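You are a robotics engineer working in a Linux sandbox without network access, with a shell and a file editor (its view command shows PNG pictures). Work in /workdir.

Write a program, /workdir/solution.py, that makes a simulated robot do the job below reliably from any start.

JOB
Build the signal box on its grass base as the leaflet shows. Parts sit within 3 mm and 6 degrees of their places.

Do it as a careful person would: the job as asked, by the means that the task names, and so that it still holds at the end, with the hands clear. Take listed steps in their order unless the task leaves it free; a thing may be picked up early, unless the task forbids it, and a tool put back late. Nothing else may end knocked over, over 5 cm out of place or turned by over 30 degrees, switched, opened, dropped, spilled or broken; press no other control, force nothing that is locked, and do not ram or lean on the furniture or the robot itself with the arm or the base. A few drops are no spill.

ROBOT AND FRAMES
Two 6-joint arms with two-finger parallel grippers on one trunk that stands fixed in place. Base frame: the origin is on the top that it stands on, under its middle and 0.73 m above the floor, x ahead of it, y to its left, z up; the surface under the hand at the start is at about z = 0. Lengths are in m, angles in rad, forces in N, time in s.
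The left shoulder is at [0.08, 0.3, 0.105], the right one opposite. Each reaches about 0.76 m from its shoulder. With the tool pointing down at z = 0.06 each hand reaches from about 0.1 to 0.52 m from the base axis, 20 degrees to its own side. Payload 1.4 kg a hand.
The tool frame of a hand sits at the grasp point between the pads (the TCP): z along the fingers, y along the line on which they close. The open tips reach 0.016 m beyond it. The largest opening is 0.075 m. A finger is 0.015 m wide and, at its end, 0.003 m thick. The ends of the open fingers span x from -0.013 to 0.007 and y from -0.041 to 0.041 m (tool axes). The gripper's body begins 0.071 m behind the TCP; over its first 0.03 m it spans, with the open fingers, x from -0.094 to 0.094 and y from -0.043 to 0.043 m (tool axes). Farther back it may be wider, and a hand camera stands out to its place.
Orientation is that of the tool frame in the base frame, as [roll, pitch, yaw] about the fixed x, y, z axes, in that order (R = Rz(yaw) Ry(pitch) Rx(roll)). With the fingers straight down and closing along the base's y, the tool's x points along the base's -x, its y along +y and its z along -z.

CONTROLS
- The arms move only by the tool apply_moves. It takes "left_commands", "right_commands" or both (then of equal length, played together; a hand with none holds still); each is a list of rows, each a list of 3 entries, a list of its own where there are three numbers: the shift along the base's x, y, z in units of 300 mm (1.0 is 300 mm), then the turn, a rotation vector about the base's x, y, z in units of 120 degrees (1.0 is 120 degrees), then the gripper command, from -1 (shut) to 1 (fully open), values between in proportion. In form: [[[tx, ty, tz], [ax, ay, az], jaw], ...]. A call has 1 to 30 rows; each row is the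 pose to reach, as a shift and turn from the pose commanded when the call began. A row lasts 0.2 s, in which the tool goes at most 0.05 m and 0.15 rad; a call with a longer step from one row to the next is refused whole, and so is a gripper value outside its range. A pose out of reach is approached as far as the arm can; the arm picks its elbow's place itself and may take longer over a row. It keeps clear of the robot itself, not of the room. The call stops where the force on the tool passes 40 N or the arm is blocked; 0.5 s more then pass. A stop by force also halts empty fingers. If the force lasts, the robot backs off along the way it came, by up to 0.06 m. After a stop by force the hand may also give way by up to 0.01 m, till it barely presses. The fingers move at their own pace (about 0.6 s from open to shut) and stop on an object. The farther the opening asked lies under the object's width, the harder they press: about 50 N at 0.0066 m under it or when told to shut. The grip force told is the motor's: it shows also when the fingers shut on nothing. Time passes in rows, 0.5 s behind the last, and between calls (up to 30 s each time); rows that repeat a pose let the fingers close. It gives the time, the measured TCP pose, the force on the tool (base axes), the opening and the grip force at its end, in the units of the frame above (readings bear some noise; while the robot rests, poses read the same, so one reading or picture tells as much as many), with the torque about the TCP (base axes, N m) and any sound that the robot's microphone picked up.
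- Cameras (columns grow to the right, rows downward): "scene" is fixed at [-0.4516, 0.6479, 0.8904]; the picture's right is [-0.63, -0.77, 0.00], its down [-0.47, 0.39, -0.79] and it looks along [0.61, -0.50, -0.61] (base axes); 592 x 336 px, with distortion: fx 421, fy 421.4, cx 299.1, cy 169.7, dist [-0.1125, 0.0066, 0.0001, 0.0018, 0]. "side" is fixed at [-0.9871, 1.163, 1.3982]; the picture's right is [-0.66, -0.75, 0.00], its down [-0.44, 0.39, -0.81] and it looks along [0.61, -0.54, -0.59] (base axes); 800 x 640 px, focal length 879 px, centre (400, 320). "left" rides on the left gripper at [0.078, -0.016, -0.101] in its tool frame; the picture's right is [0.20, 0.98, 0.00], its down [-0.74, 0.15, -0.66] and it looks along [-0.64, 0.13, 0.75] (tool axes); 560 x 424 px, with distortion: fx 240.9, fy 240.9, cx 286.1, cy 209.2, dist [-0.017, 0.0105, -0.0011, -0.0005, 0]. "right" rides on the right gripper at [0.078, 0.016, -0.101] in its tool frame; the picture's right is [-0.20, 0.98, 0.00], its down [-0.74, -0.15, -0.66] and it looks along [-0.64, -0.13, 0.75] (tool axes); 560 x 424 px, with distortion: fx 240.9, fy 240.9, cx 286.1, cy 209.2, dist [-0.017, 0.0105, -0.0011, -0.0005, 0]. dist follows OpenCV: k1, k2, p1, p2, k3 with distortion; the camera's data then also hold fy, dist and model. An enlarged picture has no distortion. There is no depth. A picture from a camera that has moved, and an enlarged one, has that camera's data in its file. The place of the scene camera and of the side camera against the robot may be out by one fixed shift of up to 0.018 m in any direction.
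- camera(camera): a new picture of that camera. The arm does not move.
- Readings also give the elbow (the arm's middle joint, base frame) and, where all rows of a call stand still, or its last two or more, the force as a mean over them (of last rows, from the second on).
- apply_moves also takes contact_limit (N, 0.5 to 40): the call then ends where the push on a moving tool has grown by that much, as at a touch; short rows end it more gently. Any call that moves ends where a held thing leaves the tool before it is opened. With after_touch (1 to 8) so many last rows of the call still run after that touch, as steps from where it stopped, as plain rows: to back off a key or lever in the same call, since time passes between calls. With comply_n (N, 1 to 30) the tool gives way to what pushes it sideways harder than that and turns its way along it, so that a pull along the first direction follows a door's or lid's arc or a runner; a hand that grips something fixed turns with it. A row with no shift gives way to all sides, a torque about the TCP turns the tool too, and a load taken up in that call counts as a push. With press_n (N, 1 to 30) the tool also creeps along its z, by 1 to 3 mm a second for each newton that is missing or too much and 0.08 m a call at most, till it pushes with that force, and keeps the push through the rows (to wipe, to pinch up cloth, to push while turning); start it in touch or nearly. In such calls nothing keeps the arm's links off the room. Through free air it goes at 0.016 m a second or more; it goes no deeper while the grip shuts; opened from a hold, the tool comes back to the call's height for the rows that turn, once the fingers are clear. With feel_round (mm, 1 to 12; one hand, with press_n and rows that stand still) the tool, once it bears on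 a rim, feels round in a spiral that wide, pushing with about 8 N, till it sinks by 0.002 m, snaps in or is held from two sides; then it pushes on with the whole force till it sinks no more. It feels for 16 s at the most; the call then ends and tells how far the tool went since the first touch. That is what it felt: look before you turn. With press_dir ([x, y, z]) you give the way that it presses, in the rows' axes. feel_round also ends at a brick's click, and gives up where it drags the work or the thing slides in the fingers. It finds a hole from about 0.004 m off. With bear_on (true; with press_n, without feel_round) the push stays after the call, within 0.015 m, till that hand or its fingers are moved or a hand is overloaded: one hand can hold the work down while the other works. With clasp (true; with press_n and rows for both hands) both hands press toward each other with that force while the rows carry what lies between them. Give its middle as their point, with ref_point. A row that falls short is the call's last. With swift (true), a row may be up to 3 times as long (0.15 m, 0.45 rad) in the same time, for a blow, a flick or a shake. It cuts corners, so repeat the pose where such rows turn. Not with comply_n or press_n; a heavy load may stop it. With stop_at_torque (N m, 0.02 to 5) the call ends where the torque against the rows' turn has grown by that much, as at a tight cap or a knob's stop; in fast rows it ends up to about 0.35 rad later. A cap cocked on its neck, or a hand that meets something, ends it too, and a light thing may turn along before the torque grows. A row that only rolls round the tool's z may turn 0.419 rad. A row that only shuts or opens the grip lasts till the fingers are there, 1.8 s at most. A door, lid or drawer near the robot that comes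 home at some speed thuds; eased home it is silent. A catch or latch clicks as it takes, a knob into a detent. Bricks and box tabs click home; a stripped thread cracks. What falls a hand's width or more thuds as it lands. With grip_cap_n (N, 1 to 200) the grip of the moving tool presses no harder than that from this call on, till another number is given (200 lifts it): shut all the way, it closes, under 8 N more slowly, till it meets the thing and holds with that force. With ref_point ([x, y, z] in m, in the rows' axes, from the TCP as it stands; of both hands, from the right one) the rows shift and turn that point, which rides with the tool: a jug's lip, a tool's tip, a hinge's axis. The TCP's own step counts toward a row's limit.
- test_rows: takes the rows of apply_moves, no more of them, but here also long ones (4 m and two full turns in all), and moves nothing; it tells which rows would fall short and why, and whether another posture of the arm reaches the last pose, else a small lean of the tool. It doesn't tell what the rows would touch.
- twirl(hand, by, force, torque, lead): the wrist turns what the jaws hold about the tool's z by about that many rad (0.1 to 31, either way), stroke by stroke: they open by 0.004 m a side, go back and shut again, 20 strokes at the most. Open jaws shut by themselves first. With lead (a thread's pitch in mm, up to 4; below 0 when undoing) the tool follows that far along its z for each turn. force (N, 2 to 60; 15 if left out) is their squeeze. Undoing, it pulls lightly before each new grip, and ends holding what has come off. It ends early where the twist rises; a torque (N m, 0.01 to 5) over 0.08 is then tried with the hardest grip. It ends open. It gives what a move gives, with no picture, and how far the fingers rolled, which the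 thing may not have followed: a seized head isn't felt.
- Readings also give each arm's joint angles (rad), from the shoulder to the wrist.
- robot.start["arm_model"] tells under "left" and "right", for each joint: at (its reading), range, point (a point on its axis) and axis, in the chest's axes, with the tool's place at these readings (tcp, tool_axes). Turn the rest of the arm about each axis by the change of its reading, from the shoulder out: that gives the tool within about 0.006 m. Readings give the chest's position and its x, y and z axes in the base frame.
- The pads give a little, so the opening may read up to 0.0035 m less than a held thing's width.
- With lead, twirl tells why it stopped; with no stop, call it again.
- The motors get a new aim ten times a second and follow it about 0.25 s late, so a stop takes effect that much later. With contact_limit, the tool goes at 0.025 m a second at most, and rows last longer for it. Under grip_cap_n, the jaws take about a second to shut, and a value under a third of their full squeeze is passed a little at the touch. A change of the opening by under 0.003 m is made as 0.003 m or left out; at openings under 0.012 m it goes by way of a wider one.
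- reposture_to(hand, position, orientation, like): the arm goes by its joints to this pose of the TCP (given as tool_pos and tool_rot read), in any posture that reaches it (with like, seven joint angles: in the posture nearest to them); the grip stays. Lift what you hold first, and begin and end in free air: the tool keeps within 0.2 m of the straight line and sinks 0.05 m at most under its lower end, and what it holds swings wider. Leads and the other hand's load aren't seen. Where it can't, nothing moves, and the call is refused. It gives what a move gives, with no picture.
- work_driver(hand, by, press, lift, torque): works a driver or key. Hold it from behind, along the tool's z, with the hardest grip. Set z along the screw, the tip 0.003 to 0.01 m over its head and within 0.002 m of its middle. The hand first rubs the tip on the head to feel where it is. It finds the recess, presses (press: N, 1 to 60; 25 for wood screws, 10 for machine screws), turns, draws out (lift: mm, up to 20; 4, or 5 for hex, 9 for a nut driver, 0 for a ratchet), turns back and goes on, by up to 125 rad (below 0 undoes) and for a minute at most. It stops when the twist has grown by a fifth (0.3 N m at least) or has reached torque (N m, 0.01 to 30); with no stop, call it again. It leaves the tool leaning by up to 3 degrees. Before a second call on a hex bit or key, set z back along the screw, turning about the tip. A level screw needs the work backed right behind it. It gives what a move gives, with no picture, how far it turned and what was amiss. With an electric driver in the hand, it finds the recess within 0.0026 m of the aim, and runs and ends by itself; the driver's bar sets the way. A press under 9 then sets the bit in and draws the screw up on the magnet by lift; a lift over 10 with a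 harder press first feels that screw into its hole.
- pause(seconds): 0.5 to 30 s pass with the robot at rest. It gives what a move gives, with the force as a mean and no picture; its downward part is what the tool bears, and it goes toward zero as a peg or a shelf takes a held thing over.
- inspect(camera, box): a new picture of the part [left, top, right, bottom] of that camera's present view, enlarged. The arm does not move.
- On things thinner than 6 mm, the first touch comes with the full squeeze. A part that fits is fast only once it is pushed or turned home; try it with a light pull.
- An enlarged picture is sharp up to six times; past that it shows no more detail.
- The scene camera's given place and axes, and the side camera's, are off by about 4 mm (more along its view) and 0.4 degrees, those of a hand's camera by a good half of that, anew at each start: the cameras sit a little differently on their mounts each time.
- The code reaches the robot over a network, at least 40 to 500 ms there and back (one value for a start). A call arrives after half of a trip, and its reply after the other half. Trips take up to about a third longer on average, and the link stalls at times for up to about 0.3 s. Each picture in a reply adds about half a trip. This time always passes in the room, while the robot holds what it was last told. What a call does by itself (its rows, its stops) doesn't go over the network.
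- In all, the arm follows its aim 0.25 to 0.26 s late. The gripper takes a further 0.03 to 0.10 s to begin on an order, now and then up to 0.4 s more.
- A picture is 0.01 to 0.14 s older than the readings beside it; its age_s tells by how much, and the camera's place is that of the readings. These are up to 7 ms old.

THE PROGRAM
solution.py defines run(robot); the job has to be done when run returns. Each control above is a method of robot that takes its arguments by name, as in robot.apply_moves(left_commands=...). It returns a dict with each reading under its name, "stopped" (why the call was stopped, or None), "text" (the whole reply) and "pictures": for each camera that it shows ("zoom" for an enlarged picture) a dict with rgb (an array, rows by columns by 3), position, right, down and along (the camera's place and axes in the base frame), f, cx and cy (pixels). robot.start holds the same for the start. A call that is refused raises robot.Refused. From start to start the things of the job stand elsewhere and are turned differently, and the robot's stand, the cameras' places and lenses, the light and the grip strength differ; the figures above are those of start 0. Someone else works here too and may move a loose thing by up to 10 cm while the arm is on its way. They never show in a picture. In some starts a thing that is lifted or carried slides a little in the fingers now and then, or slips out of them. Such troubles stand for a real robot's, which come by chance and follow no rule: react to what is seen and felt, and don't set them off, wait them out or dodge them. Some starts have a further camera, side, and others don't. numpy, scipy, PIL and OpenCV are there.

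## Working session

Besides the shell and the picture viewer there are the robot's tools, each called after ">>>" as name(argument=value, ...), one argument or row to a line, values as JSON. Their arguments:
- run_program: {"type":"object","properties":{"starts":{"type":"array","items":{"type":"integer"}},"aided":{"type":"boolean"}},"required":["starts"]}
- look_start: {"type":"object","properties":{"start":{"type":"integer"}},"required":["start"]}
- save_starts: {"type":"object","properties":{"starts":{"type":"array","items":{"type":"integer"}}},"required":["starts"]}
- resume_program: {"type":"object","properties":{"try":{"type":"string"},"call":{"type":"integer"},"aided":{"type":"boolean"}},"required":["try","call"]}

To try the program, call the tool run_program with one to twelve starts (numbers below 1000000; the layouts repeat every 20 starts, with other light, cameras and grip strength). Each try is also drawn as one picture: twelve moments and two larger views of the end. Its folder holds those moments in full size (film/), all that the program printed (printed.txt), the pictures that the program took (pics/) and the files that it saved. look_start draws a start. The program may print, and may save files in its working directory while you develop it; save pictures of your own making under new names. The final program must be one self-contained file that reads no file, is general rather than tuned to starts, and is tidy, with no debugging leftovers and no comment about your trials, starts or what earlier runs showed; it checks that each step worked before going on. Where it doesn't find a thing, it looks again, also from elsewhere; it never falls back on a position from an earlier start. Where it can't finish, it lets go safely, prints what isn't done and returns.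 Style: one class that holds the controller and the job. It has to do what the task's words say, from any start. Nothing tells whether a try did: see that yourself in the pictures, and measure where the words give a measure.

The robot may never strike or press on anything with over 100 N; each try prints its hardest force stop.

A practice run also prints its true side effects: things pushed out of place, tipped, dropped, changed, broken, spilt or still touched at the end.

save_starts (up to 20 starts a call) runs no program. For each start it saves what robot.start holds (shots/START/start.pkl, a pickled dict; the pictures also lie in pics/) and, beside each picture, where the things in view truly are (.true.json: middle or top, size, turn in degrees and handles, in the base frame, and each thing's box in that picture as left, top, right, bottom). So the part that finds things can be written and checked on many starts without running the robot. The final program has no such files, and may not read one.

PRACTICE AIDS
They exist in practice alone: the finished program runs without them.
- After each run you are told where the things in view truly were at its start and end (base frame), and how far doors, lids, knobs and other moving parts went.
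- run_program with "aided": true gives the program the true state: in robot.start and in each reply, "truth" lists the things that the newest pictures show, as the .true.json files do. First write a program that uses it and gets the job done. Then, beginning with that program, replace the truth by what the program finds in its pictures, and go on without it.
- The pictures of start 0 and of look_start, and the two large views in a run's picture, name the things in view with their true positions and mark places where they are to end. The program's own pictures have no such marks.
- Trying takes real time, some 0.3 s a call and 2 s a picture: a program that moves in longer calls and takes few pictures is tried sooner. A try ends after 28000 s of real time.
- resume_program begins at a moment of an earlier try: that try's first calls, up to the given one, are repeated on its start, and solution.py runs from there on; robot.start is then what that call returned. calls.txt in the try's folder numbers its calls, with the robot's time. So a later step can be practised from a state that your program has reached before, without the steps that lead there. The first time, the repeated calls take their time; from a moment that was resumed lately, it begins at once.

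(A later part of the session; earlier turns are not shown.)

```bash
cd /workdir && cat dev/devtail.py dev/rec.py dev/opts.py dev/mk.sh dev/mkdev.sh dev/lib.py dev/fake.py dev/t19.py dev/ed.py; cat lst.txt | head -60
```

```text
NAMES={'signal box base':'base','brick staircase':'stairs','window wall':'window wall','long plain wall':'long wall','door wall':'door wall','short plain wall':'short wall','cabin floor':'floor','lever frame':'levers','iron stove':'stove','glazed cabin':'cabin','slate roof':'roof','brick chimney':'chimney','water butt':'butt'}
def true_of(t):
    T=pose(turn=(0,0,t['yaw']*DEG))@pose(turn=(t['tilt']*DEG,0,0)); T[:3,3]=np.array(t['centre'])-T[:3,2]*t['size'][2]/2; return T
RESUME_FILE=RESUME and '/workdir/runs/%s/ck%d.pkl'%RESUME
class Dev(Builder):
    def __init__(s,r):
        s.out=open('log.txt','w',buffering=1); s.depth=0; s.meas=[]; 
        if RESUME:
            ck=pickle.load(open(RESUME_FILE,'rb')); r.truth=ck.pop('truth'); now=r.start; r.start=dict(now,pictures=ck['lens']); r.offset=RESUME[1]
        super().__init__(r)
        if RESUME: s.__dict__.update(ck); s.take(now)
    def say(s,*a): print('%d'%(len(s.robot.log)+s.robot.offset),' '.join(' '.join(map(str,a)).split()).replace('[ ','[').replace(' ]',']'),file=s.out)
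    def truth(s): return {NAMES[n]:t for n,t in s.robot.truth.items() if n in NAMES}
    def measure(s,view,name):
        r=super().measure(view,name)
        if r is not None: s.meas.append(name.split()[0]+('' if r else '(MISS)'))
        return r
    def observe(s,hand,points=None):
        s.meas=[]; r=super().observe(hand,points); 
        if VERBOSE>1 or 'MISS' in ''.join(s.meas): s.say('obs',hand[0],'wide' if points is None else 'zoom',' '.join(s.meas))
        return r
    def search(s,name,views):
        T,l=super().search(name,views); t=s.truth().get(name); e=None
        if t and T is not None: e=np.r_[(T[:3,3]+T[:3,2]*t['size'][2]/2-t['centre'])*1000,(np.degrees(np.arctan2(T[1,0],T[0,0]))-t['yaw']+180/len(s.kit[name].turns))%(360/len(s.kit[name].turns))-180/len(s.kit[name].turns)]
        s.say('search',name,round(l,2),None if e is None else e.round())
        if CHEAT and t and t['tilt']<30 and len(views)>1 and (e is None or l<SURE or abs(e).max()>25):
            s.say('CHEAT',name); return true_of(t),1
        return T,l
    def find_panel(s,name,near):
        super().find_panel(name,near); t=s.robot.truth.get('signal box '+name); T=s.where(name)@at(96*(name=='leaflet'))
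        if t: s.say('panel',name,((T[:2,3]-t['centre'][:2])*1000).round(),round(np.degrees(twist_of(T)[5])-t['yaw']-90))
    KEEP='pose parent cov errors q jaw width lost misses setbacks ground front sides mount lens reading'.split()
    def fit(s,name):
        pickle.dump(dict({k:getattr(s,k) for k in s.KEEP},truth=s.robot.truth),open('ck%d.pkl'%(len(s.robot.log)+s.robot.offset),'wb')); s.say('== fit',name); return super().fit(name)
    def survey(s):
        if not RESUME: super().survey()
    def feel(s,hand):
        a=s.where(hand); super().feel(hand); s.say('FEEL',(s.where(hand)-a)[:3,3]*1000,s.reading['stopped'],s.reading['text'][:250] if VERBOSE else '')
    def plan(s,name):
        t=time.process_time(); p=super().plan(name); G=s.where(name)@p.grasp
        s.say('plan',name,p.hand,'cost %.1f'%p.cost,'spot' if p.spot is not None else 'seat',(p.grasp[:3,3]*1000).round(),'dir',p.grasp[:3,2],'w',p.width,'%.1fs'%(time.process_time()-t)); return p
    def reach(s,hand,*targets,**k):
        r=super().reach(hand,*targets,**k); target=targets[-1]; d=(s.where(hand)-target)[:3,3]*1000
        if VERBOSE and len(targets)==1: s.say('reach z %.1f'%(target[2,3]*1000),d.round(1),'F',np.array(s.reading[hand+'_ft_force']),'op %.1f'%(s.reading[hand+'_opening']*1000),(s.reading['stopped'] or '')[:40])
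        return r
    def settle(s,hand,target,tol):
        n=len(s.robot.log); super().settle(hand,target,tol)
        if VERBOSE: s.say('settle',len(s.robot.log)-n,'%.1f'%(s.stray(hand,target)*1000))
    def watch(s,hand,name,goal):
        r=super().watch(hand,name,goal); s.seen=' '.join(''.join(c for c,n in (('P',name),('b','base'),('o',s.kit[name].on)) if n in x) or '-' for x in r); s.rel(name); return r
    def rel(s,name):
        th=s.kit[name]; m=min((twist_of(inv(x)@s.where(name)) for x in s.seats(name)),key=lambda m:norm(m[3:])); tr=s.truth(); x=''
        if name in tr and 'base' in tr:
            a=(inv(true_of(tr['base']))@np.r_[tr[name]['centre'],1])[:3]*1000; b=(inv(s.where('base'))@s.where(name)@[0,0,tr[name]['size'][2]/2,1])[:3]*1000; x='err %s tilt %s'%((b-a).round(1),tr[name]['tilt'])
        s.say('  rel',s.seen,(m[:3]*1000).round(1),np.degrees(m[3:]).round(1),x)
def traced(n):
    f=getattr(Dev,n)
    def g(s,*a,**k):
        s.say('>',n,*[x if isinstance(x,str) else '' for x in a]); s.depth+=1
        try: return f(s,*a,**k)
        except RuntimeError as e: s.say('!!',e); raise
        finally: s.depth-=1
    setattr(Dev,n,g)
for n in TRACE: traced(n)
def run(robot):
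    r=Rec(robot); b=Dev(r); t=time.process_time()
    try: main(b)
    except Exception: print('\n'.join(l[:150] for l in traceback.format_exc().split('\n')[-9:] if '~' not in l and '^' not in l))
    print('cpu %d'%(time.process_time()-t),'seated',sum(b.seated(n) for n in list(b.kit)[1:]))
    r.save()

import pickle, time, traceback
np.set_printoptions(precision=2, suppress=True, linewidth=200)
class Rec:
    offset=0
    def __init__(s, robot):
        s.r, s.start, s.Refused, s.log, s.truth = robot, robot.start, robot.Refused, [], {t['name']: t for t in robot.start.get('truth', [])}
    def __getattr__(s, name):
        def call(**k):
            r = getattr(s.r, name)(**k)
            s.truth.update({t['name']: t for t in r.get('truth', [])})
            s.log.append((name, k, r)); return r
        return call
    def save(s):
        pickle.dump(dict(start=s.start, log=s.log), open('rec.pkl', 'wb'))
CHEAT=True; VERBOSE=True; RESUME=None; TRACE=('seek','recover','refind','pick','put')
def main(b): b.build()
#!/bin/bash
# usage: mk.sh tail.py  -> solution.py
cd /workdir; cat src/a_math.py src/b_col.py src/b_geo.py src/c_parts.py src/d_vis.py src/e_arm.py src/f_job.py $1 > solution.py; python3 -m py_compile solution.py && wc -l solution.py
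#!/bin/bash
cd /workdir; cat dev/rec.py dev/opts.py dev/devtail.py > dev/tail.py; dev/mk.sh dev/tail.py
import pickle,sys,os,json,time,glob
SRC=[f for f in ('a_math','b_col','b_geo','c_parts','d_vis','e_arm','f_job') if os.path.exists(f'/workdir/src/{f}.py')]
for f in SRC: exec(compile(open(f'/workdir/src/{f}.py').read(),f'/workdir/src/{f}.py','exec'))
np.set_printoptions(precision=2,suppress=True,linewidth=200)
def toolof(r,h):
    T=pose(r[h+'_tool_pos']); T[:3,:3]=Rotation.from_euler('xyz',r[h+'_tool_rot']).as_matrix(); return T
def sheet(ims,cols,name='a'):
    ims=list(ims); ims+=[np.zeros_like(ims[0])]*(-len(ims)%cols)
    cv2.imwrite(f'/workdir/pics/{name}.png',np.vstack([np.hstack(ims[i:i+cols]) for i in range(0,len(ims),cols)])[...,::-1])
NAMES={'signal box base':'base','brick staircase':'stairs','window wall':'window wall','long plain wall':'long wall','door wall':'door wall','short plain wall':'short wall','cabin floor':'floor','lever frame':'levers','iron stove':'stove','glazed cabin':'cabin','slate roof':'roof','brick chimney':'chimney','water butt':'butt','signal box roof board':'rboard','signal box wall board':'wboard'}
def rec(run): return pickle.load(open(glob.glob(f'/workdir/runs/{run}*/rec.pkl')[0],'rb'))
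def true_of(t):
    """middle, yaw, tilt -> pose (upright things only are exact)"""
    T=pose(turn=(0,0,t['yaw']*DEG))@pose(turn=(t['tilt']*DEG,0,0)); T[:3,3]=np.array(t['centre'])-T[:3,2]*t['size'][2]/2
    return T@at(yaw=90) if 'board' in t['name'] else T
def truths(R):
    tr={}
    for r in [R['start']]+[r for n,k,r in R['log']]:
        for t in r.get('truth',[]):
            if t['name'] in NAMES: tr[NAMES[t['name']]]=t
    return tr
def err(thing,T,t):
    """middle error mm, yaw error deg, tilt error"""
    d=(T[:3,3]+T[:3,2]*t['size'][2]/2-t['centre'])*1000; tilt=np.degrees(np.arccos(np.clip(T[2,2],-1,1)))
    if t['tilt']>30: return np.r_[d,0,tilt-t['tilt']]
    p=360/len(thing.turns); yaw=np.degrees(np.arctan2(T[1,0],T[0,0]))-t['yaw']-90*('board' in t['name'])
    return np.r_[d,0 if thing.round else (yaw+p/2)%p-p/2,tilt-t['tilt']]
class Stub:
    def __init__(s,start): s.start=start
    def camera(s,camera): return s.reply
def replay(run):
    R=rec(run); st=Stub(R['start']); b=Builder(st)
    for n,k,r in R['log']:
        if n=='apply_moves': b.take(r)
        if n=='camera': st.reply=r; b.views.append(b.snap(k['camera']))
    return b,truths(R)
RUNS='010_start21 010_start26 011_start20 011_start23 011_start25 011_start29 011_start32 011_start33 011_start35'.split()
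from lib import *
class Fake:
    """kinematic stand-in without pictures"""
    class Refused(Exception): pass
    def __init__(s,start): s.start=start; s.T={h:toolof(start,h) for h in HANDS}; s.n=0
    def apply_moves(s,**k):
        r={'stopped':None,'time':0}
        for h in HANDS:
            rows=k.get(h+'_commands')
            if rows:
                P=np.array([[0,0,0]]+[x[0] for x in rows])*.3; R=Rotation.from_rotvec(np.array([[0,0,0]]+[x[1] for x in rows])*120*DEG)
                assert norm(np.diff(P,axis=0)).max()<.05 and (R[1:]*R[:-1].inv()).magnitude().max()<.15
                s.T[h][:3,3]+=P[-1]; s.T[h][:3,:3]=R[-1].as_matrix()@s.T[h][:3,:3]; s.n+=len(rows); r[h+'_opening']=(rows[-1][2]+1)/2*.075
            r[h+'_tool_pos']=s.T[h][:3,3].copy(); r[h+'_tool_rot']=Rotation.from_matrix(s.T[h][:3,:3]).as_euler('xyz')
        return r
    def camera(s,camera):
        p=dict(s.start['pictures'][camera]); C=s.T[camera]@inv(toolof(s.start,camera))@frame(p['position'],p['right'],p['down'],p['along'])
        p.update(position=C[:3,3],right=C[:3,0],down=C[:3,1],along=C[:3,2]); print(camera,s.T[camera][:3,3],C[:3,3],s.n); return {'pictures':{camera:p}}
if __name__=='__main__':
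  for n in(0,1):
    t=time.time(); f=Fake(pickle.load(open(f'/workdir/shots/{n}/start.pkl','rb'))); b=Builder(f); print(time.time()-t); b.survey(); print(time.time()-t,f.T['left'][:3,3])
from fake import *
def world(n):
    tr={}; leaf=None
    for f in glob.glob(f'/workdir/shots/{n}/pics/*.true.json'):
        j=json.load(open(f))
        for t in (j if isinstance(j,list) else j['things']):
            if t['name'] in NAMES: tr[NAMES[t['name']]]=t
            if 'leaflet' in t['name']: leaf=t
    b=Builder(Fake(pickle.load(open(f'/workdir/shots/{n}/start.pkl','rb'))))
    for k,t in tr.items():
        if 'board' in k: b.assume({'wboard':'wall board','rboard':'roof board'}[k],true_of(t),0)
        else: b.assume(k,true_of(t),0)
    if leaf: b.assume('leaflet',at(*np.array(leaf['centre'][:2])*1000,0,leaf['yaw']+90)@at(-96),0)
    b.ground=0; b.front=BACK_WALL; b.sides=b.where('roof board')[1,3]-.26,.75
    return b
if __name__=='__main__':
  for n in map(int,sys.argv[1:]):
    b=world(n); out=[]; t0=time.time()
    for name in list(b.kit)[1:]:
        if name not in b.lost:
            try: p=b.plan(name); out.append('%s%s%.0f'%(p.hand[0],'' if p.spot is None else 'S',p.cost))
            except RuntimeError as e: out.append('XX')
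        else: out.append('?')
        b.assume(name,b.seats(name)[0],0)
    print('%2d'%n,' '.join('%5s'%o for o in out),'%.0fs'%(time.time()-t0),flush=True)
def sub(p,pairs):
    p='/workdir/'+p; s=open(p).read()
    for a,b in pairs:
        assert s.count(a)==1,(p,a,s.count(a))
        s=s.replace(a,b)
    open(p,'w').write(s)
def between(p,a,b,new):
    p='/workdir/'+p; s=open(p).read(); assert s.count(a)==1,(a,s.count(a)); i=s.index(a); j=s.index(b,i) if b else len(s)
    open(p,'w').write(s[:i]+new+s[j:])
-- 0 [0.3997, 0.2963, 0.1301] [0.3993, -0.2973, 0.1305] {'scene': ((336, 592), [-0.45, 0.65, 0.89], 421.0), 'right': ((424, 560), [0.32, -0.28, 0.23], 240.9), 'left': ((424, 560), [0.32, 0.28, 0.23], 240.9), 'side': ((640, 800), [-0.99, 1.16, 1.4], 879.2)}
   brick chimney            [0.428, -0.366, 0.027] [0.014, 0.014, 0.038] 160.0 0 [0.008, 0.046] 
   brick staircase          [0.407, -0.414, 0.047] [0.022, 0.086, 0.078] -88.0 0 [0.008, 0.086] 
   cabin floor              [0.262, 0.277, 0.025] [0.124, 0.076, 0.033] -87.0 0 [0.008, 0.041] 
   door wall                [0.414, 0.193, 0.035] [0.055, 0.005, 0.054] 0.0 0 [0.008, 0.062] 
   glazed cabin             [0.399, -0.263, 0.03] [0.124, 0.076, 0.044] -26.0 0 [0.008, 0.052] 
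   iron stove               [0.327, 0.345, 0.025] [0.015, 0.015, 0.033] -27.0 0 [0.008, 0.041] 
   lever frame              [0.312, 0.157, 0.023] [0.056, 0.014, 0.03] -96.0 0 [0.008, 0.038] 
   long plain wall          [0.442, 0.287, 0.035] [0.103, 0.005, 0.054] -90.0 0 [0.008, 0.062] 
   short plain wall         [0.414, 0.143, 0.035] [0.055, 0.005, 0.054] 0.0 0 [0.008, 0.062] 
   signal box base          [0.298, -0.044, 0.035] [0.204, 0.132, 0.07] -161.0 0 [0.0, 0.07] 
   signal box leaflet       [0.628, -0.07, 0.133] [0.42, 0.193, 0.265] -89.0 0 [0.0, 0.265] 
   signal box roof board    [0.333, -0.328, 0.013] [0.25, 0.31, 0.026] -88.0 0 [0.0, 0.026] 
   signal box wall board    [0.334, 0.235, 0.013] [0.25, 0.31, 0.026] -90.0 0 [0.0, 0.026] 
   slate roof               [0.242, -0.288, 0.028] [0.136, 0.088, 0.04] -171.0 0 [0.008, 0.048] 
   water butt               [0.271, -0.443, 0.021] [0.019, 0.019, 0.026] 151.0 0 [0.008, 0.034] 
   window wall              [0.389, 0.287, 0.035] [0.103, 0.005, 0.054] -90.0 0 [0.008, 0.062] 
-- 1 [0.1789, 0.529, 0.1336] [0.3993, -0.2961, 0.1332] {'scene': ((336, 592), [0.56, 0.79, 0.72], 375.2), 'right': ((424, 560), [0.32, -0.28, 0.23], 240.9), 'left': ((424, 560), [0.1, 0.51, 0.23], 240.9), 'side': ((640, 800), [-0.02, 0.02, 1.07], 693.4)}
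   brick chimney            [0.45, -0.269, 0.019] [0.014, 0.014, 0.038] 180.0 0 [0.0, 0.038] 
   brick staircase          [0.354, -0.253, 0.047] [0.022, 0.086, 0.078] -90.0 0 [0.008, 0.086] 
   cabin floor              [0.212, 0.427, 0.025] [0.124, 0.076, 0.033] -87.0 0 [0.008, 0.041] 
   door wall                [0.364, 0.343, 0.035] [0.055, 0.005, 0.054] 0.0 0 [0.008, 0.062] 
   glazed cabin             [0.346, -0.106, 0.03] [0.124, 0.076, 0.044] 141.0 0 [0.008, 0.052] 
   green plug               [0.214, 0.854, 0.007] [0.014, 0.014, 0.046] -90.0 90 [0.0, 0.014] 
   lever frame              [0.262, 0.307, 0.023] [0.056, 0.014, 0.03] -96.0 0 [0.008, 0.038] 
   long plain wall          [0.392, 0.437, 0.035] [0.103, 0.005, 0.054] -90.0 0 [0.008, 0.062] 
   short plain wall         [0.364, 0.293, 0.035] [0.055, 0.005, 0.054] 0.0 0 [0.008, 0.062] 
   signal box base          [0.282, 0.075, 0.035] [0.204, 0.132, 0.07] -5.0 0 [0.0, 0.07] 
   signal box roof board    [0.284, -0.165, 0.013] [0.25, 0.31, 0.026] -90.0 0 [0.0, 0.026] 
   signal box wall board    [0.284, 0.385, 0.013] [0.25, 0.31, 0.026] -90.0 0 [0.0, 0.026] 
   slate roof               [0.202, -0.089, 0.028] [0.136, 0.088, 0.04] 90.0 0 [0.008, 0.048] 
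   water butt               [0.138, -0.195, 0.021] [0.019, 0.019, 0.026] 64.0 0 [0.008, 0.034] 
   window wall              [0.339, 0.437, 0.035] [0.103, 0.005, 0.054] -90.0 0 [0.008, 0.062] 
   yellow plug              [0.298, 0.848, 0.007] [0.014, 0.014, 0.046] -90.0 90 [0.0, 0.014] 
-- 2 [0.3993, 0.2966, 0.13] [0.3992, -0.2976, 0.1309] {'scene': ((336, 592), [0.09, 0.58, 0.77], 346.4), 'right': ((424, 560), [0.32, -0.28, 0.23], 240.9), 'left': ((424, 560), [0.32, 0.28, 0.23], 240.9), 'side': ((640, 800), [-0.59, 1.06, 1.01], 879.2)}
   brick chimney            [0.435, -0.325, 0.027] [0.014, 0.014, 0.038] -118.0 0 [0.008, 0.046] 
   brick staircase          [0.407, -0.415, 0.047] [0.022, 0.086, 0.078] -90.0 0 [0.008, 0.086] 
   cabin floor              [0.262, 0.277, 0.025] [0.124, 0.076, 0.033] -87.0 0 [0.008, 0.041] 
   door wall                [0.414, 0.193, 0.035] [0.055, 0.005, 0.054] 0.0 0 [0.008, 0.062] 
   glazed cabin             [0.415, -0.246, 0.03] [0.124, 0.076, 0.044] 167.0 0 [0.008, 0.052] 
   lever frame              [0.312, 0.157, 0.023] [0.056, 0.014, 0.03] -96.0 0 [0.008, 0.038] 
   long plain wall          [0.442, 0.287, 0.035] [0.103, 0.005, 0.054] -90.0 0 [0.008, 0.062] 
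   short plain wall         [0.414, 0.143, 0.035] [0.055, 0.005, 0.054] 0.0 0 [0.008, 0.062] 
   signal box base          [0.341, -0.046, 0.035] [0.204, 0.132, 0.07] -158.0 0 [0.0, 0.07] 
   signal box leaflet       [0.618, -0.015, 0.133] [0.42, 0.193, 0.265] -90.0 0 [0.0, 0.265] 
   signal box roof board    [0.337, -0.327, 0.013] [0.25, 0.31, 0.026] -90.0 0 [0.0, 0.026] 
   signal box wall board    [0.334, 0.235, 0.013] [0.25, 0.31, 0.026] -90.0 0 [0.0, 0.026] 
   slate roof               [0.251, -0.262, 0.028] [0.136, 0.088, 0.04] 16.0 0 [0.008, 0.048] 
   water butt               [0.195, -0.391, 0.021] [0.019, 0.019, 0.026] 115.0 0 [0.008, 0.034] 
   window wall              [0.389, 0.287, 0.035] [0.103, 0.005, 0.054] -90.0 0 [0.008, 0.062] 
   yellow plug              [0.348, 0.698, 0.007] [0.014, 0.014, 0.046] -90.0 90 [0.0, 0.014] 
-- 3 [0.399, 0.2963, 0.1196] [0.4, -0.2967, 0.1306] {'scene': ((336, 592), [-0.15, 0.8, 0.96], 421.0), 'right': ((424, 560), [0.32, -0.28, 0.23], 240.9), 'left': ((424, 560), [0.32, 0.28, 0.22], 240.9), 'side': ((640, 800), [-0.13, -0.51, 0.84], 683.7)}
   brick chimney            [0.405, -0.206, 0.007] [0.014, 0.014, 0.038] -99.0 90 [0.0, 0.014] 
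   brick staircase          [0.362, -0.448, 0.047] [0.022, 0.086, 0.078] -102.0 0 [0.008, 0.086] 
   cabin floor              [0.262, 0.277, 0.025] [0.124, 0.076, 0.033] -87.0 0 [0.008, 0.041] 
   door wall                [0.414, 0.193, 0.035] [0.055, 0.005, 0.054] 0.0 0 [0.008, 0.062] 
   glazed cabin             [0.41, -0.357, 0.03] [0.124, 0.076, 0.044] -99.0 0 [0.008, 0.052] 
   iron stove               [0.155, 0.136, 0.017] [0.015, 0.015, 0.033] 164.0 0 [0.0, 0.033] 
   lever frame              [0.312, 0.157, 0.023] [0.056, 0.014, 0.03] -96.0 0 [0.008, 0.038] 
   long plain wall          [0.442, 0.287, 0.035] [0.103, 0.005, 0.054] -90.0 0 [0.008, 0.062] 
```

View /workdir/runs/017_start20/film.png

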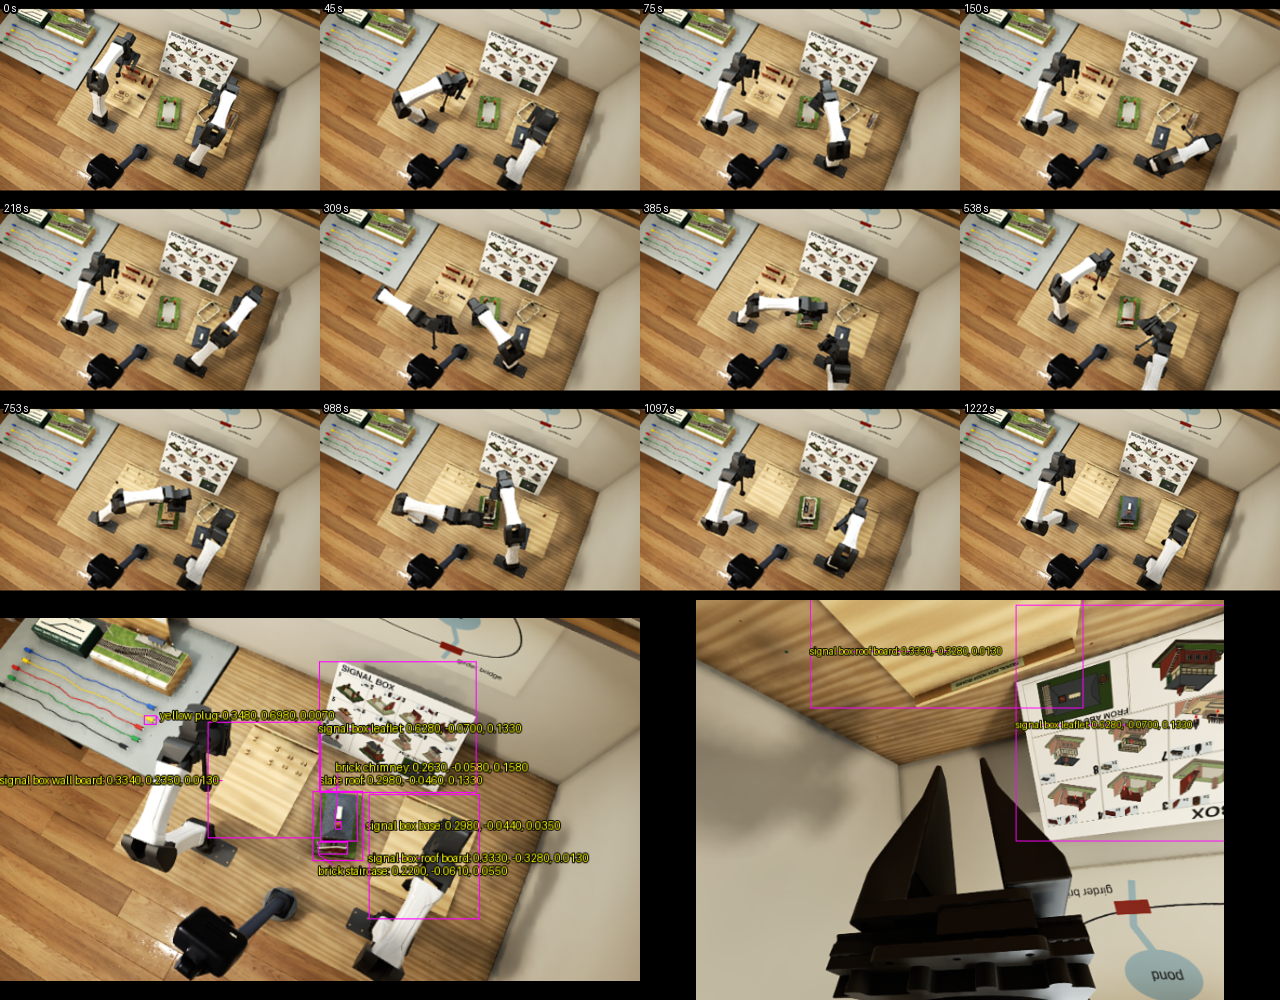

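```bash
cd /workdir && ls runs/017_start20 | head -30; cat runs/017_start20/log.txt | cut -c1-170 | head -150
```

```text
calls.txt
ck112.pkl
ck142.pkl
ck176.pkl
ck210.pkl
ck245.pkl
ck277.pkl
ck309.pkl
ck341.pkl
ck371.pkl
ck385.pkl
ck403.pkl
ck456.pkl
ck487.pkl
ck55.pkl
ck85.pkl
film
film.png
log.txt
pics
printed.txt
rec.pkl
solution.py
55 search base 0.87 [-5. 5. 0. -1.]
55 panel leaflet [5. -11.] 0
55 search base 0.9 [-2. -5. 0. 0.]
55 search roof 0.85 [12. -3. 3. -2.]
55 search cabin 0.78 [7. -7. 5. -2.]
55 search floor 0.73 [10. -1. 3. 0.]
55 search window wall 0.85 [11. 0. 1. -2.]
55 search long wall 0.84 [9. -4. 1. -1.]
55 search stairs 0.95 [4. -5. 3. -1.]
55 search door wall 0.75 [13. -3. -2. 1.]
55 search short wall 0.76 [11. -4. -1. -1.]
55 search levers 0.83 [10. -2. 1. 2.]
55 search chimney 0.8 [8. -8. -1. -1.]
55 search butt 0.64 [1. -20. -2. 6.]
55 search stove 0.85 [11. -2. 1. 2.]
55 > seek
55 panel wall board [10. -2.] 0
55 panel roof board [5. -6.] 0
55 == fit butt
55 plan butt right cost 0.5 seat [2. -1. 25.] dir [-0.11 0.07 -0.99] w 0.0194 3.4s
55 > pick butt
59 settle 1 0.5
61 reach z 41.7 [0.5 -1.9 -0.1] F [-0.6 -0.3 -0.9] op 33.0
62 reach z 36.7 [0.1 -0.2 -0.5] F [-0.3 -0.4 0.] op 33.0
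64 reach z 76.0 [1.4 -0.4 -2.6] F [0.1 0.2 -0.7] op 18.4
64 plan butt right cost 0.7 seat [2. -1. 24.] dir [-0.11 0.07 -0.99] w 0.0194 0.1s
64 > put butt
70 rel bo Pbo [3.5 -1.6 27.1] [-0. -0.8 0.1] err [-0.7 -1.2 1.1] tilt 1
74 settle 4 2.8
76 obs l zoom base butt(MISS) cabin
76 rel bo bo [2.7 -0.2 6.8] [0.2 -0.5 0.2] err [-0.7 -0.5 1.8] tilt 1
78 settle 2 0.3
79 reach z 37.4 [-0.1 -0.1 4.8] F [2.3 1.5 3.8] op 18.4 stopped in row 8 (right hand): the force
81 rel bo bo [0. -0. 1.5] [0. 0.1 0.1] err [-1.1 -0.6 1.5] tilt 0
83 reach z 67.2 [0.8 0.6 -4.5] F [0.6 -1.3 -0.8] op 28.4
85 rel Pbo Pbo [-0.3 -0.2 0.9] [0.5 0.3 0.1] err [-1.3 -0.9 0.9] tilt 0
85 == fit stairs
85 plan stairs right cost 6.6 seat [0. 15. 61.] dir [0. 0. -1.] w 0.022 0.2s
85 > pick stairs
90 settle 1 0.8
92 reach z 76.0 [-0.7 0.2 -1.7] F [2. -0.3 0.] op 36.4
93 reach z 71.0 [0.3 -0.1 0.8] F [1.4 0. 0.6] op 36.4
95 reach z 111.4 [3.8 0.2 0.7] F [-1.9 0. -1.6] op 21.6
95 plan stairs right cost 2.0 spot [0. 14. 61.] dir [-0. 0. -1.] w 0.022 0.6s
95 > put stairs
101 rel Pbo Pbo [93.1 41.4 24.] [0.9 1.4 -144.5] err [0.2 1. 1.] tilt 1
103 settle 2 0.5
105 rel Pbo Pbo [90. 39.7 -11.7] [-0.3 -0.2 -143.7] err [-0. 1.5 1.3] tilt 0
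106 reach z 58.8 [-0.7 -0.8 4.4] F [-0.6 -2.2 1.3] op 21.6 stopped in row 5 (right hand): the force
108 rel Pbo Pbo [91.2 40.5 -15.3] [-0.1 0. -143.6] err [0.8 1.3 0.7] tilt 0
110 reach z 103.1 [0.5 3. -0.8] F [-1.3 0.6 -0.4] op 31.6
112 rel Pbo Pbo [91. 40.4 -15.2] [0.1 -0.3 -143.7] err [0.5 1.3 0.8] tilt 0
112 == fit stairs
112 plan stairs right cost 0.0 seat [0. 17. 49.] dir [0. 0. -1.] w 0.022 0.0s
112 > pick stairs
118 settle 1 1.1
120 reach z 55.5 [0.5 0.9 -0.5] F [0.4 0. 1.1] op 36.4
121 reach z 50.5 [0.1 0.3 0.4] F [0.3 0.2 0.2] op 36.4
123 reach z 90.9 [0.5 1.8 -2.2] F [0.2 0.7 -2.1] op 21.4
123 plan stairs right cost 0.0 seat [0. 17. 49.] dir [0. 0. -1.] w 0.022 0.0s
123 > put stairs
129 rel Pbo Pbo [3.9 -0.2 25.9] [-0.1 -0.3 -0.5] err [1. 0.2 0.9] tilt 0
131 settle 2 0.4
133 rel Pbo Pbo [0.6 -1.2 8.3] [-0.2 -0.1 0.3] err [0.3 0.5 0.3] tilt 0
135 settle 2 0.2
136 reach z 62.7 [0.3 -0.1 3.8] F [-0.4 -1. 3.] op 21.4 stopped in row 8 (right hand): the force
138 rel Pbo Pbo [0.2 0.2 0.7] [-0.1 0.1 0.1] err [0.6 0.6 0.7] tilt 0
140 reach z 91.2 [0.4 0.9 -2.6] F [1.1 -0.2 -0.2] op 31.4
142 rel Pbo Pbo [0.3 -0.1 0.5] [-0.1 0. 0.] err [0.7 0.3 0.5] tilt 0
142 == fit short wall
142 plan short wall left cost 1.4 seat [3. 0. 51.] dir [-0.26 0. -0.97] w 0.005 0.2s
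142 > pick short wall
147 settle 1 0.8
149 reach z 64.0 [0.2 0.1 -1.4] F [-0.9 0.9 1.9] op 19.0
150 reach z 59.0 [0.6 0. 0.6] F [0.4 -0.2 -0.1] op 19.0
152 reach z 99.0 [1.7 -0.2 -4.] F [0.3 0.1 -0.5] op 4.0
152 plan short wall left cost 1.4 seat [3. 0. 51.] dir [-0.26 0. -0.97] w 0.005 0.0s
152 > put short wall
157 rel Pbo Pbo [2.4 1.8 79.4] [0.2 0.4 0.6] err [-0.1 0.2 0.4] tilt 1
159 settle 2 0.7
161 rel Pbo Pbo [-0.2 1.3 55.9] [0.3 -0.5 -0.] err [0.3 -0.2 0.9] tilt 1
165 settle 4 0.5
166 reach z 109.2 [0.9 0.7 1.5] F [-0.7 0.6 -0.1] op 4.0
167 reach z 95.8 [-0.2 0.5 0.1] F [0.6 -0.7 0.8] op 4.0
168 reach z 80.9 [0.7 1.2 1.7] F [-0.8 0.2 0.5] op 4.0
169 reach z 67.7 [-0.7 1.1 0.] F [0. 0.8 0.5] op 4.0
170 reach z 63.4 [-0.2 1.4 4.] F [-0.9 1.1 3.5] op 4.0 stopped in row 4 (left hand): the force
172 rel Pbo bo [0.1 0.1 0.9] [-0.1 -0. 0.] err [0.5 -0.2 0.9] tilt 1
174 reach z 141.8 [0.3 -0.1 -0.5] F [0. 2.2 -0.1] op 11.0
176 rel Pbo Pbo [-0.1 -0.4 1.1] [-0.5 0.4 -0.2] err [0.5 0.7 1.1] tilt 0
176 == fit long wall
176 plan long wall left cost 4.1 seat [3. 0. 38.] dir [-0.61 0. -0.79] w 0.005 0.4s
176 > pick long wall
182 settle 2 0.3
184 reach z 50.8 [1.4 0.2 0.7] F [1.4 0.1 0.3] op 19.2
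185 reach z 45.8 [-0.8 0.4 -0.5] F [-0.8 -0.1 0.5] op 19.2
187 reach z 85.4 [0.9 -0.4 -4.] F [-0.3 -0.2 -2.3] op 4.0
187 plan long wall left cost 2.5 seat [3. 0. 37.] dir [-0.61 0. -0.79] w 0.005 0.0s
187 > put long wall
193 rel Pbo Pbo [7.8 -1.1 77.1] [-0.8 -0.9 -0.8] err [-0.2 -0.6 1.1] tilt 1
195 settle 2 1.0
197 rel Pbo Pbo [-0.6 -0. 57.] [-0.4 -0. 0.1] err [0. -0.4 1.] tilt 0
199 settle 2 0.7
200 reach z 97.4 [0.5 0.9 -0.7] F [-0.5 -2.9 0.5] op 4.0
201 reach z 81.8 [0.1 1.2 2.6] F [-0.6 -0.4 0.2] op 4.0
202 reach z 69.5 [-0.5 0.9 -0.6] F [-1.2 -0.5 0.2] op 4.0
203 reach z 53.9 [-0.4 1.1 1.6] F [-1.4 1.9 2.] op 4.0
204 reach z 49.4 [-1. 1.1 3.8] F [-1.6 0.7 -0.2] op 4.0 stopped in row 2 (left hand): the force
206 rel Pbo Pbo [0.5 -0.3 0.8] [-0.3 -0. -0.] err [0.2 -0.4 0.8] tilt 0
208 reach z 127.3 [0.1 -0.1 0.8] F [-1. 1.7 -0.2] op 14.0
210 rel Pbo Pbo [-0.1 -0. 1.1] [-0.3 -0.2 -0.1] err [-0.5 -0.2 1.1] tilt 0
210 == fit door wall
210 plan door wall left cost 0.8 seat [2. 0. 47.] dir [-0.26 0. -0.97] w 0.005 0.1s
210 > pick door wall
218 settle 3 1.3
220 reach z 59.9 [0.4 0.7 -1.1] F [-1.6 1.1 -0.5] op 19.2
221 reach z 54.9 [-0.1 -0.3 -0.1] F [0.6 0.3 1.1] op 19.2
223 reach z 93.8 [2.2 0.4 -2.3] F [0.5 0.7 -1.2] op 4.0
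223 plan door wall left cost 0.5 seat [3. 1. 46.] dir [-0.26 -0. -0.97] w 0.005 0.0s
223 > put door wall
228 rel Pbo Pbo [0.3 1.6 79.2] [0.1 -0.1 1.5] err [-0.2 -0.8 1.2] tilt 0
231 settle 3 0.8
233 rel Pbo Pbo [0.2 0.8 59.9] [-0.1 0.1 -0.4] err [-0.8 -0.8 1.9] tilt 0
235 settle 2 0.8
236 reach z 103.5 [0.2 0.6 -0.9] F [0.9 -2. 0.6] op 4.0
237 reach z 87.7 [-0.2 0.2 -0.5] F [2.3 -1.7 0.5] op 4.0
238 reach z 72.3 [0.6 0.9 1.4] F [1.7 -0.9 1.3] op 4.0
239 reach z 58.7 [0. 1. 2.8] F [-0.8 1. 1.5] op 4.0 stopped in row 13 (left hand): the force
241 rel bo bo [0.4 0.4 1.2] [-0. 0.2 0.1] err [-0.4 -1.3 1.2] tilt 0
243 reach z 135.7 [0.1 -0.7 0.9] F [-1.8 2.2 -0.2] op 14.0
245 rel Pbo Pbo [-0.4 -0.1 0.7] [-0.7 0. -0.4] err [-0.5 -0.4 0.7] tilt 0
245 == fit window wall
245 plan window wall left cost 0.6 seat [-1. 0. 39.] dir [-0.13 0. -0.99] w 0.005 0.1s
245 > pick window wall
252 settle 2 1.3
254 reach z 52.5 [-0.1 -0.5 0.1] F [0.1 -0.5 1.] op 19.2
255 reach z 47.5 [-0.5 0.8 -0.2] F [0.6 -0.7 -0.2] op 19.2
257 reach z 86.6 [1.3 -0.6 -2.8] F [-0.4 -0.8 -0.6] op 4.0
257 plan window wall left cost 0.7 seat [-0. 0. 38.] dir [-0.13 -0. -0.99] w 0.005 0.0s
257 > put window wall
263 rel Pbo Pbo [6.4 -1.6 76.6] [0. -1.2 0.8] err [0.2 -0.3 0.6] tilt 1
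265 settle 2 0.8
267 rel Pbo Pbo [0.8 -0.1 58.6] [0. -0.3 -0.1] err [-0.3 -0.4 1.6] tilt 0
268 reach z 97.5 [0.3 -0.5 -0.4] F [0.6 -0.7 0.6] op 4.0
269 reach z 82.4 [0.8 -0.2 -0.3] F [0.4 -0.5 0.9] op 4.0
270 reach z 67.4 [0.8 -0.1 1.7] F [-0.9 0.4 0.] op 4.0
271 reach z 54.3 [0.5 -0.1 0.9] F [0.3 -0.2 3.8] op 4.0 stopped in row 13 (left hand): the force
273 rel Pbo Pbo [-0.1 -0.1 0.8] [0. 0.1 0.1] err [0.9 -1.1 0.8] tilt 0
275 reach z 129.1 [0.2 -0.7 -3.6] F [0. -0.3 0.1] op 14.0
277 rel Pbo Pbo [-0.4 -0.2 0.5] [-0.4 0.1 0.3] err [0.6 -1. 0.5] tilt 0
```

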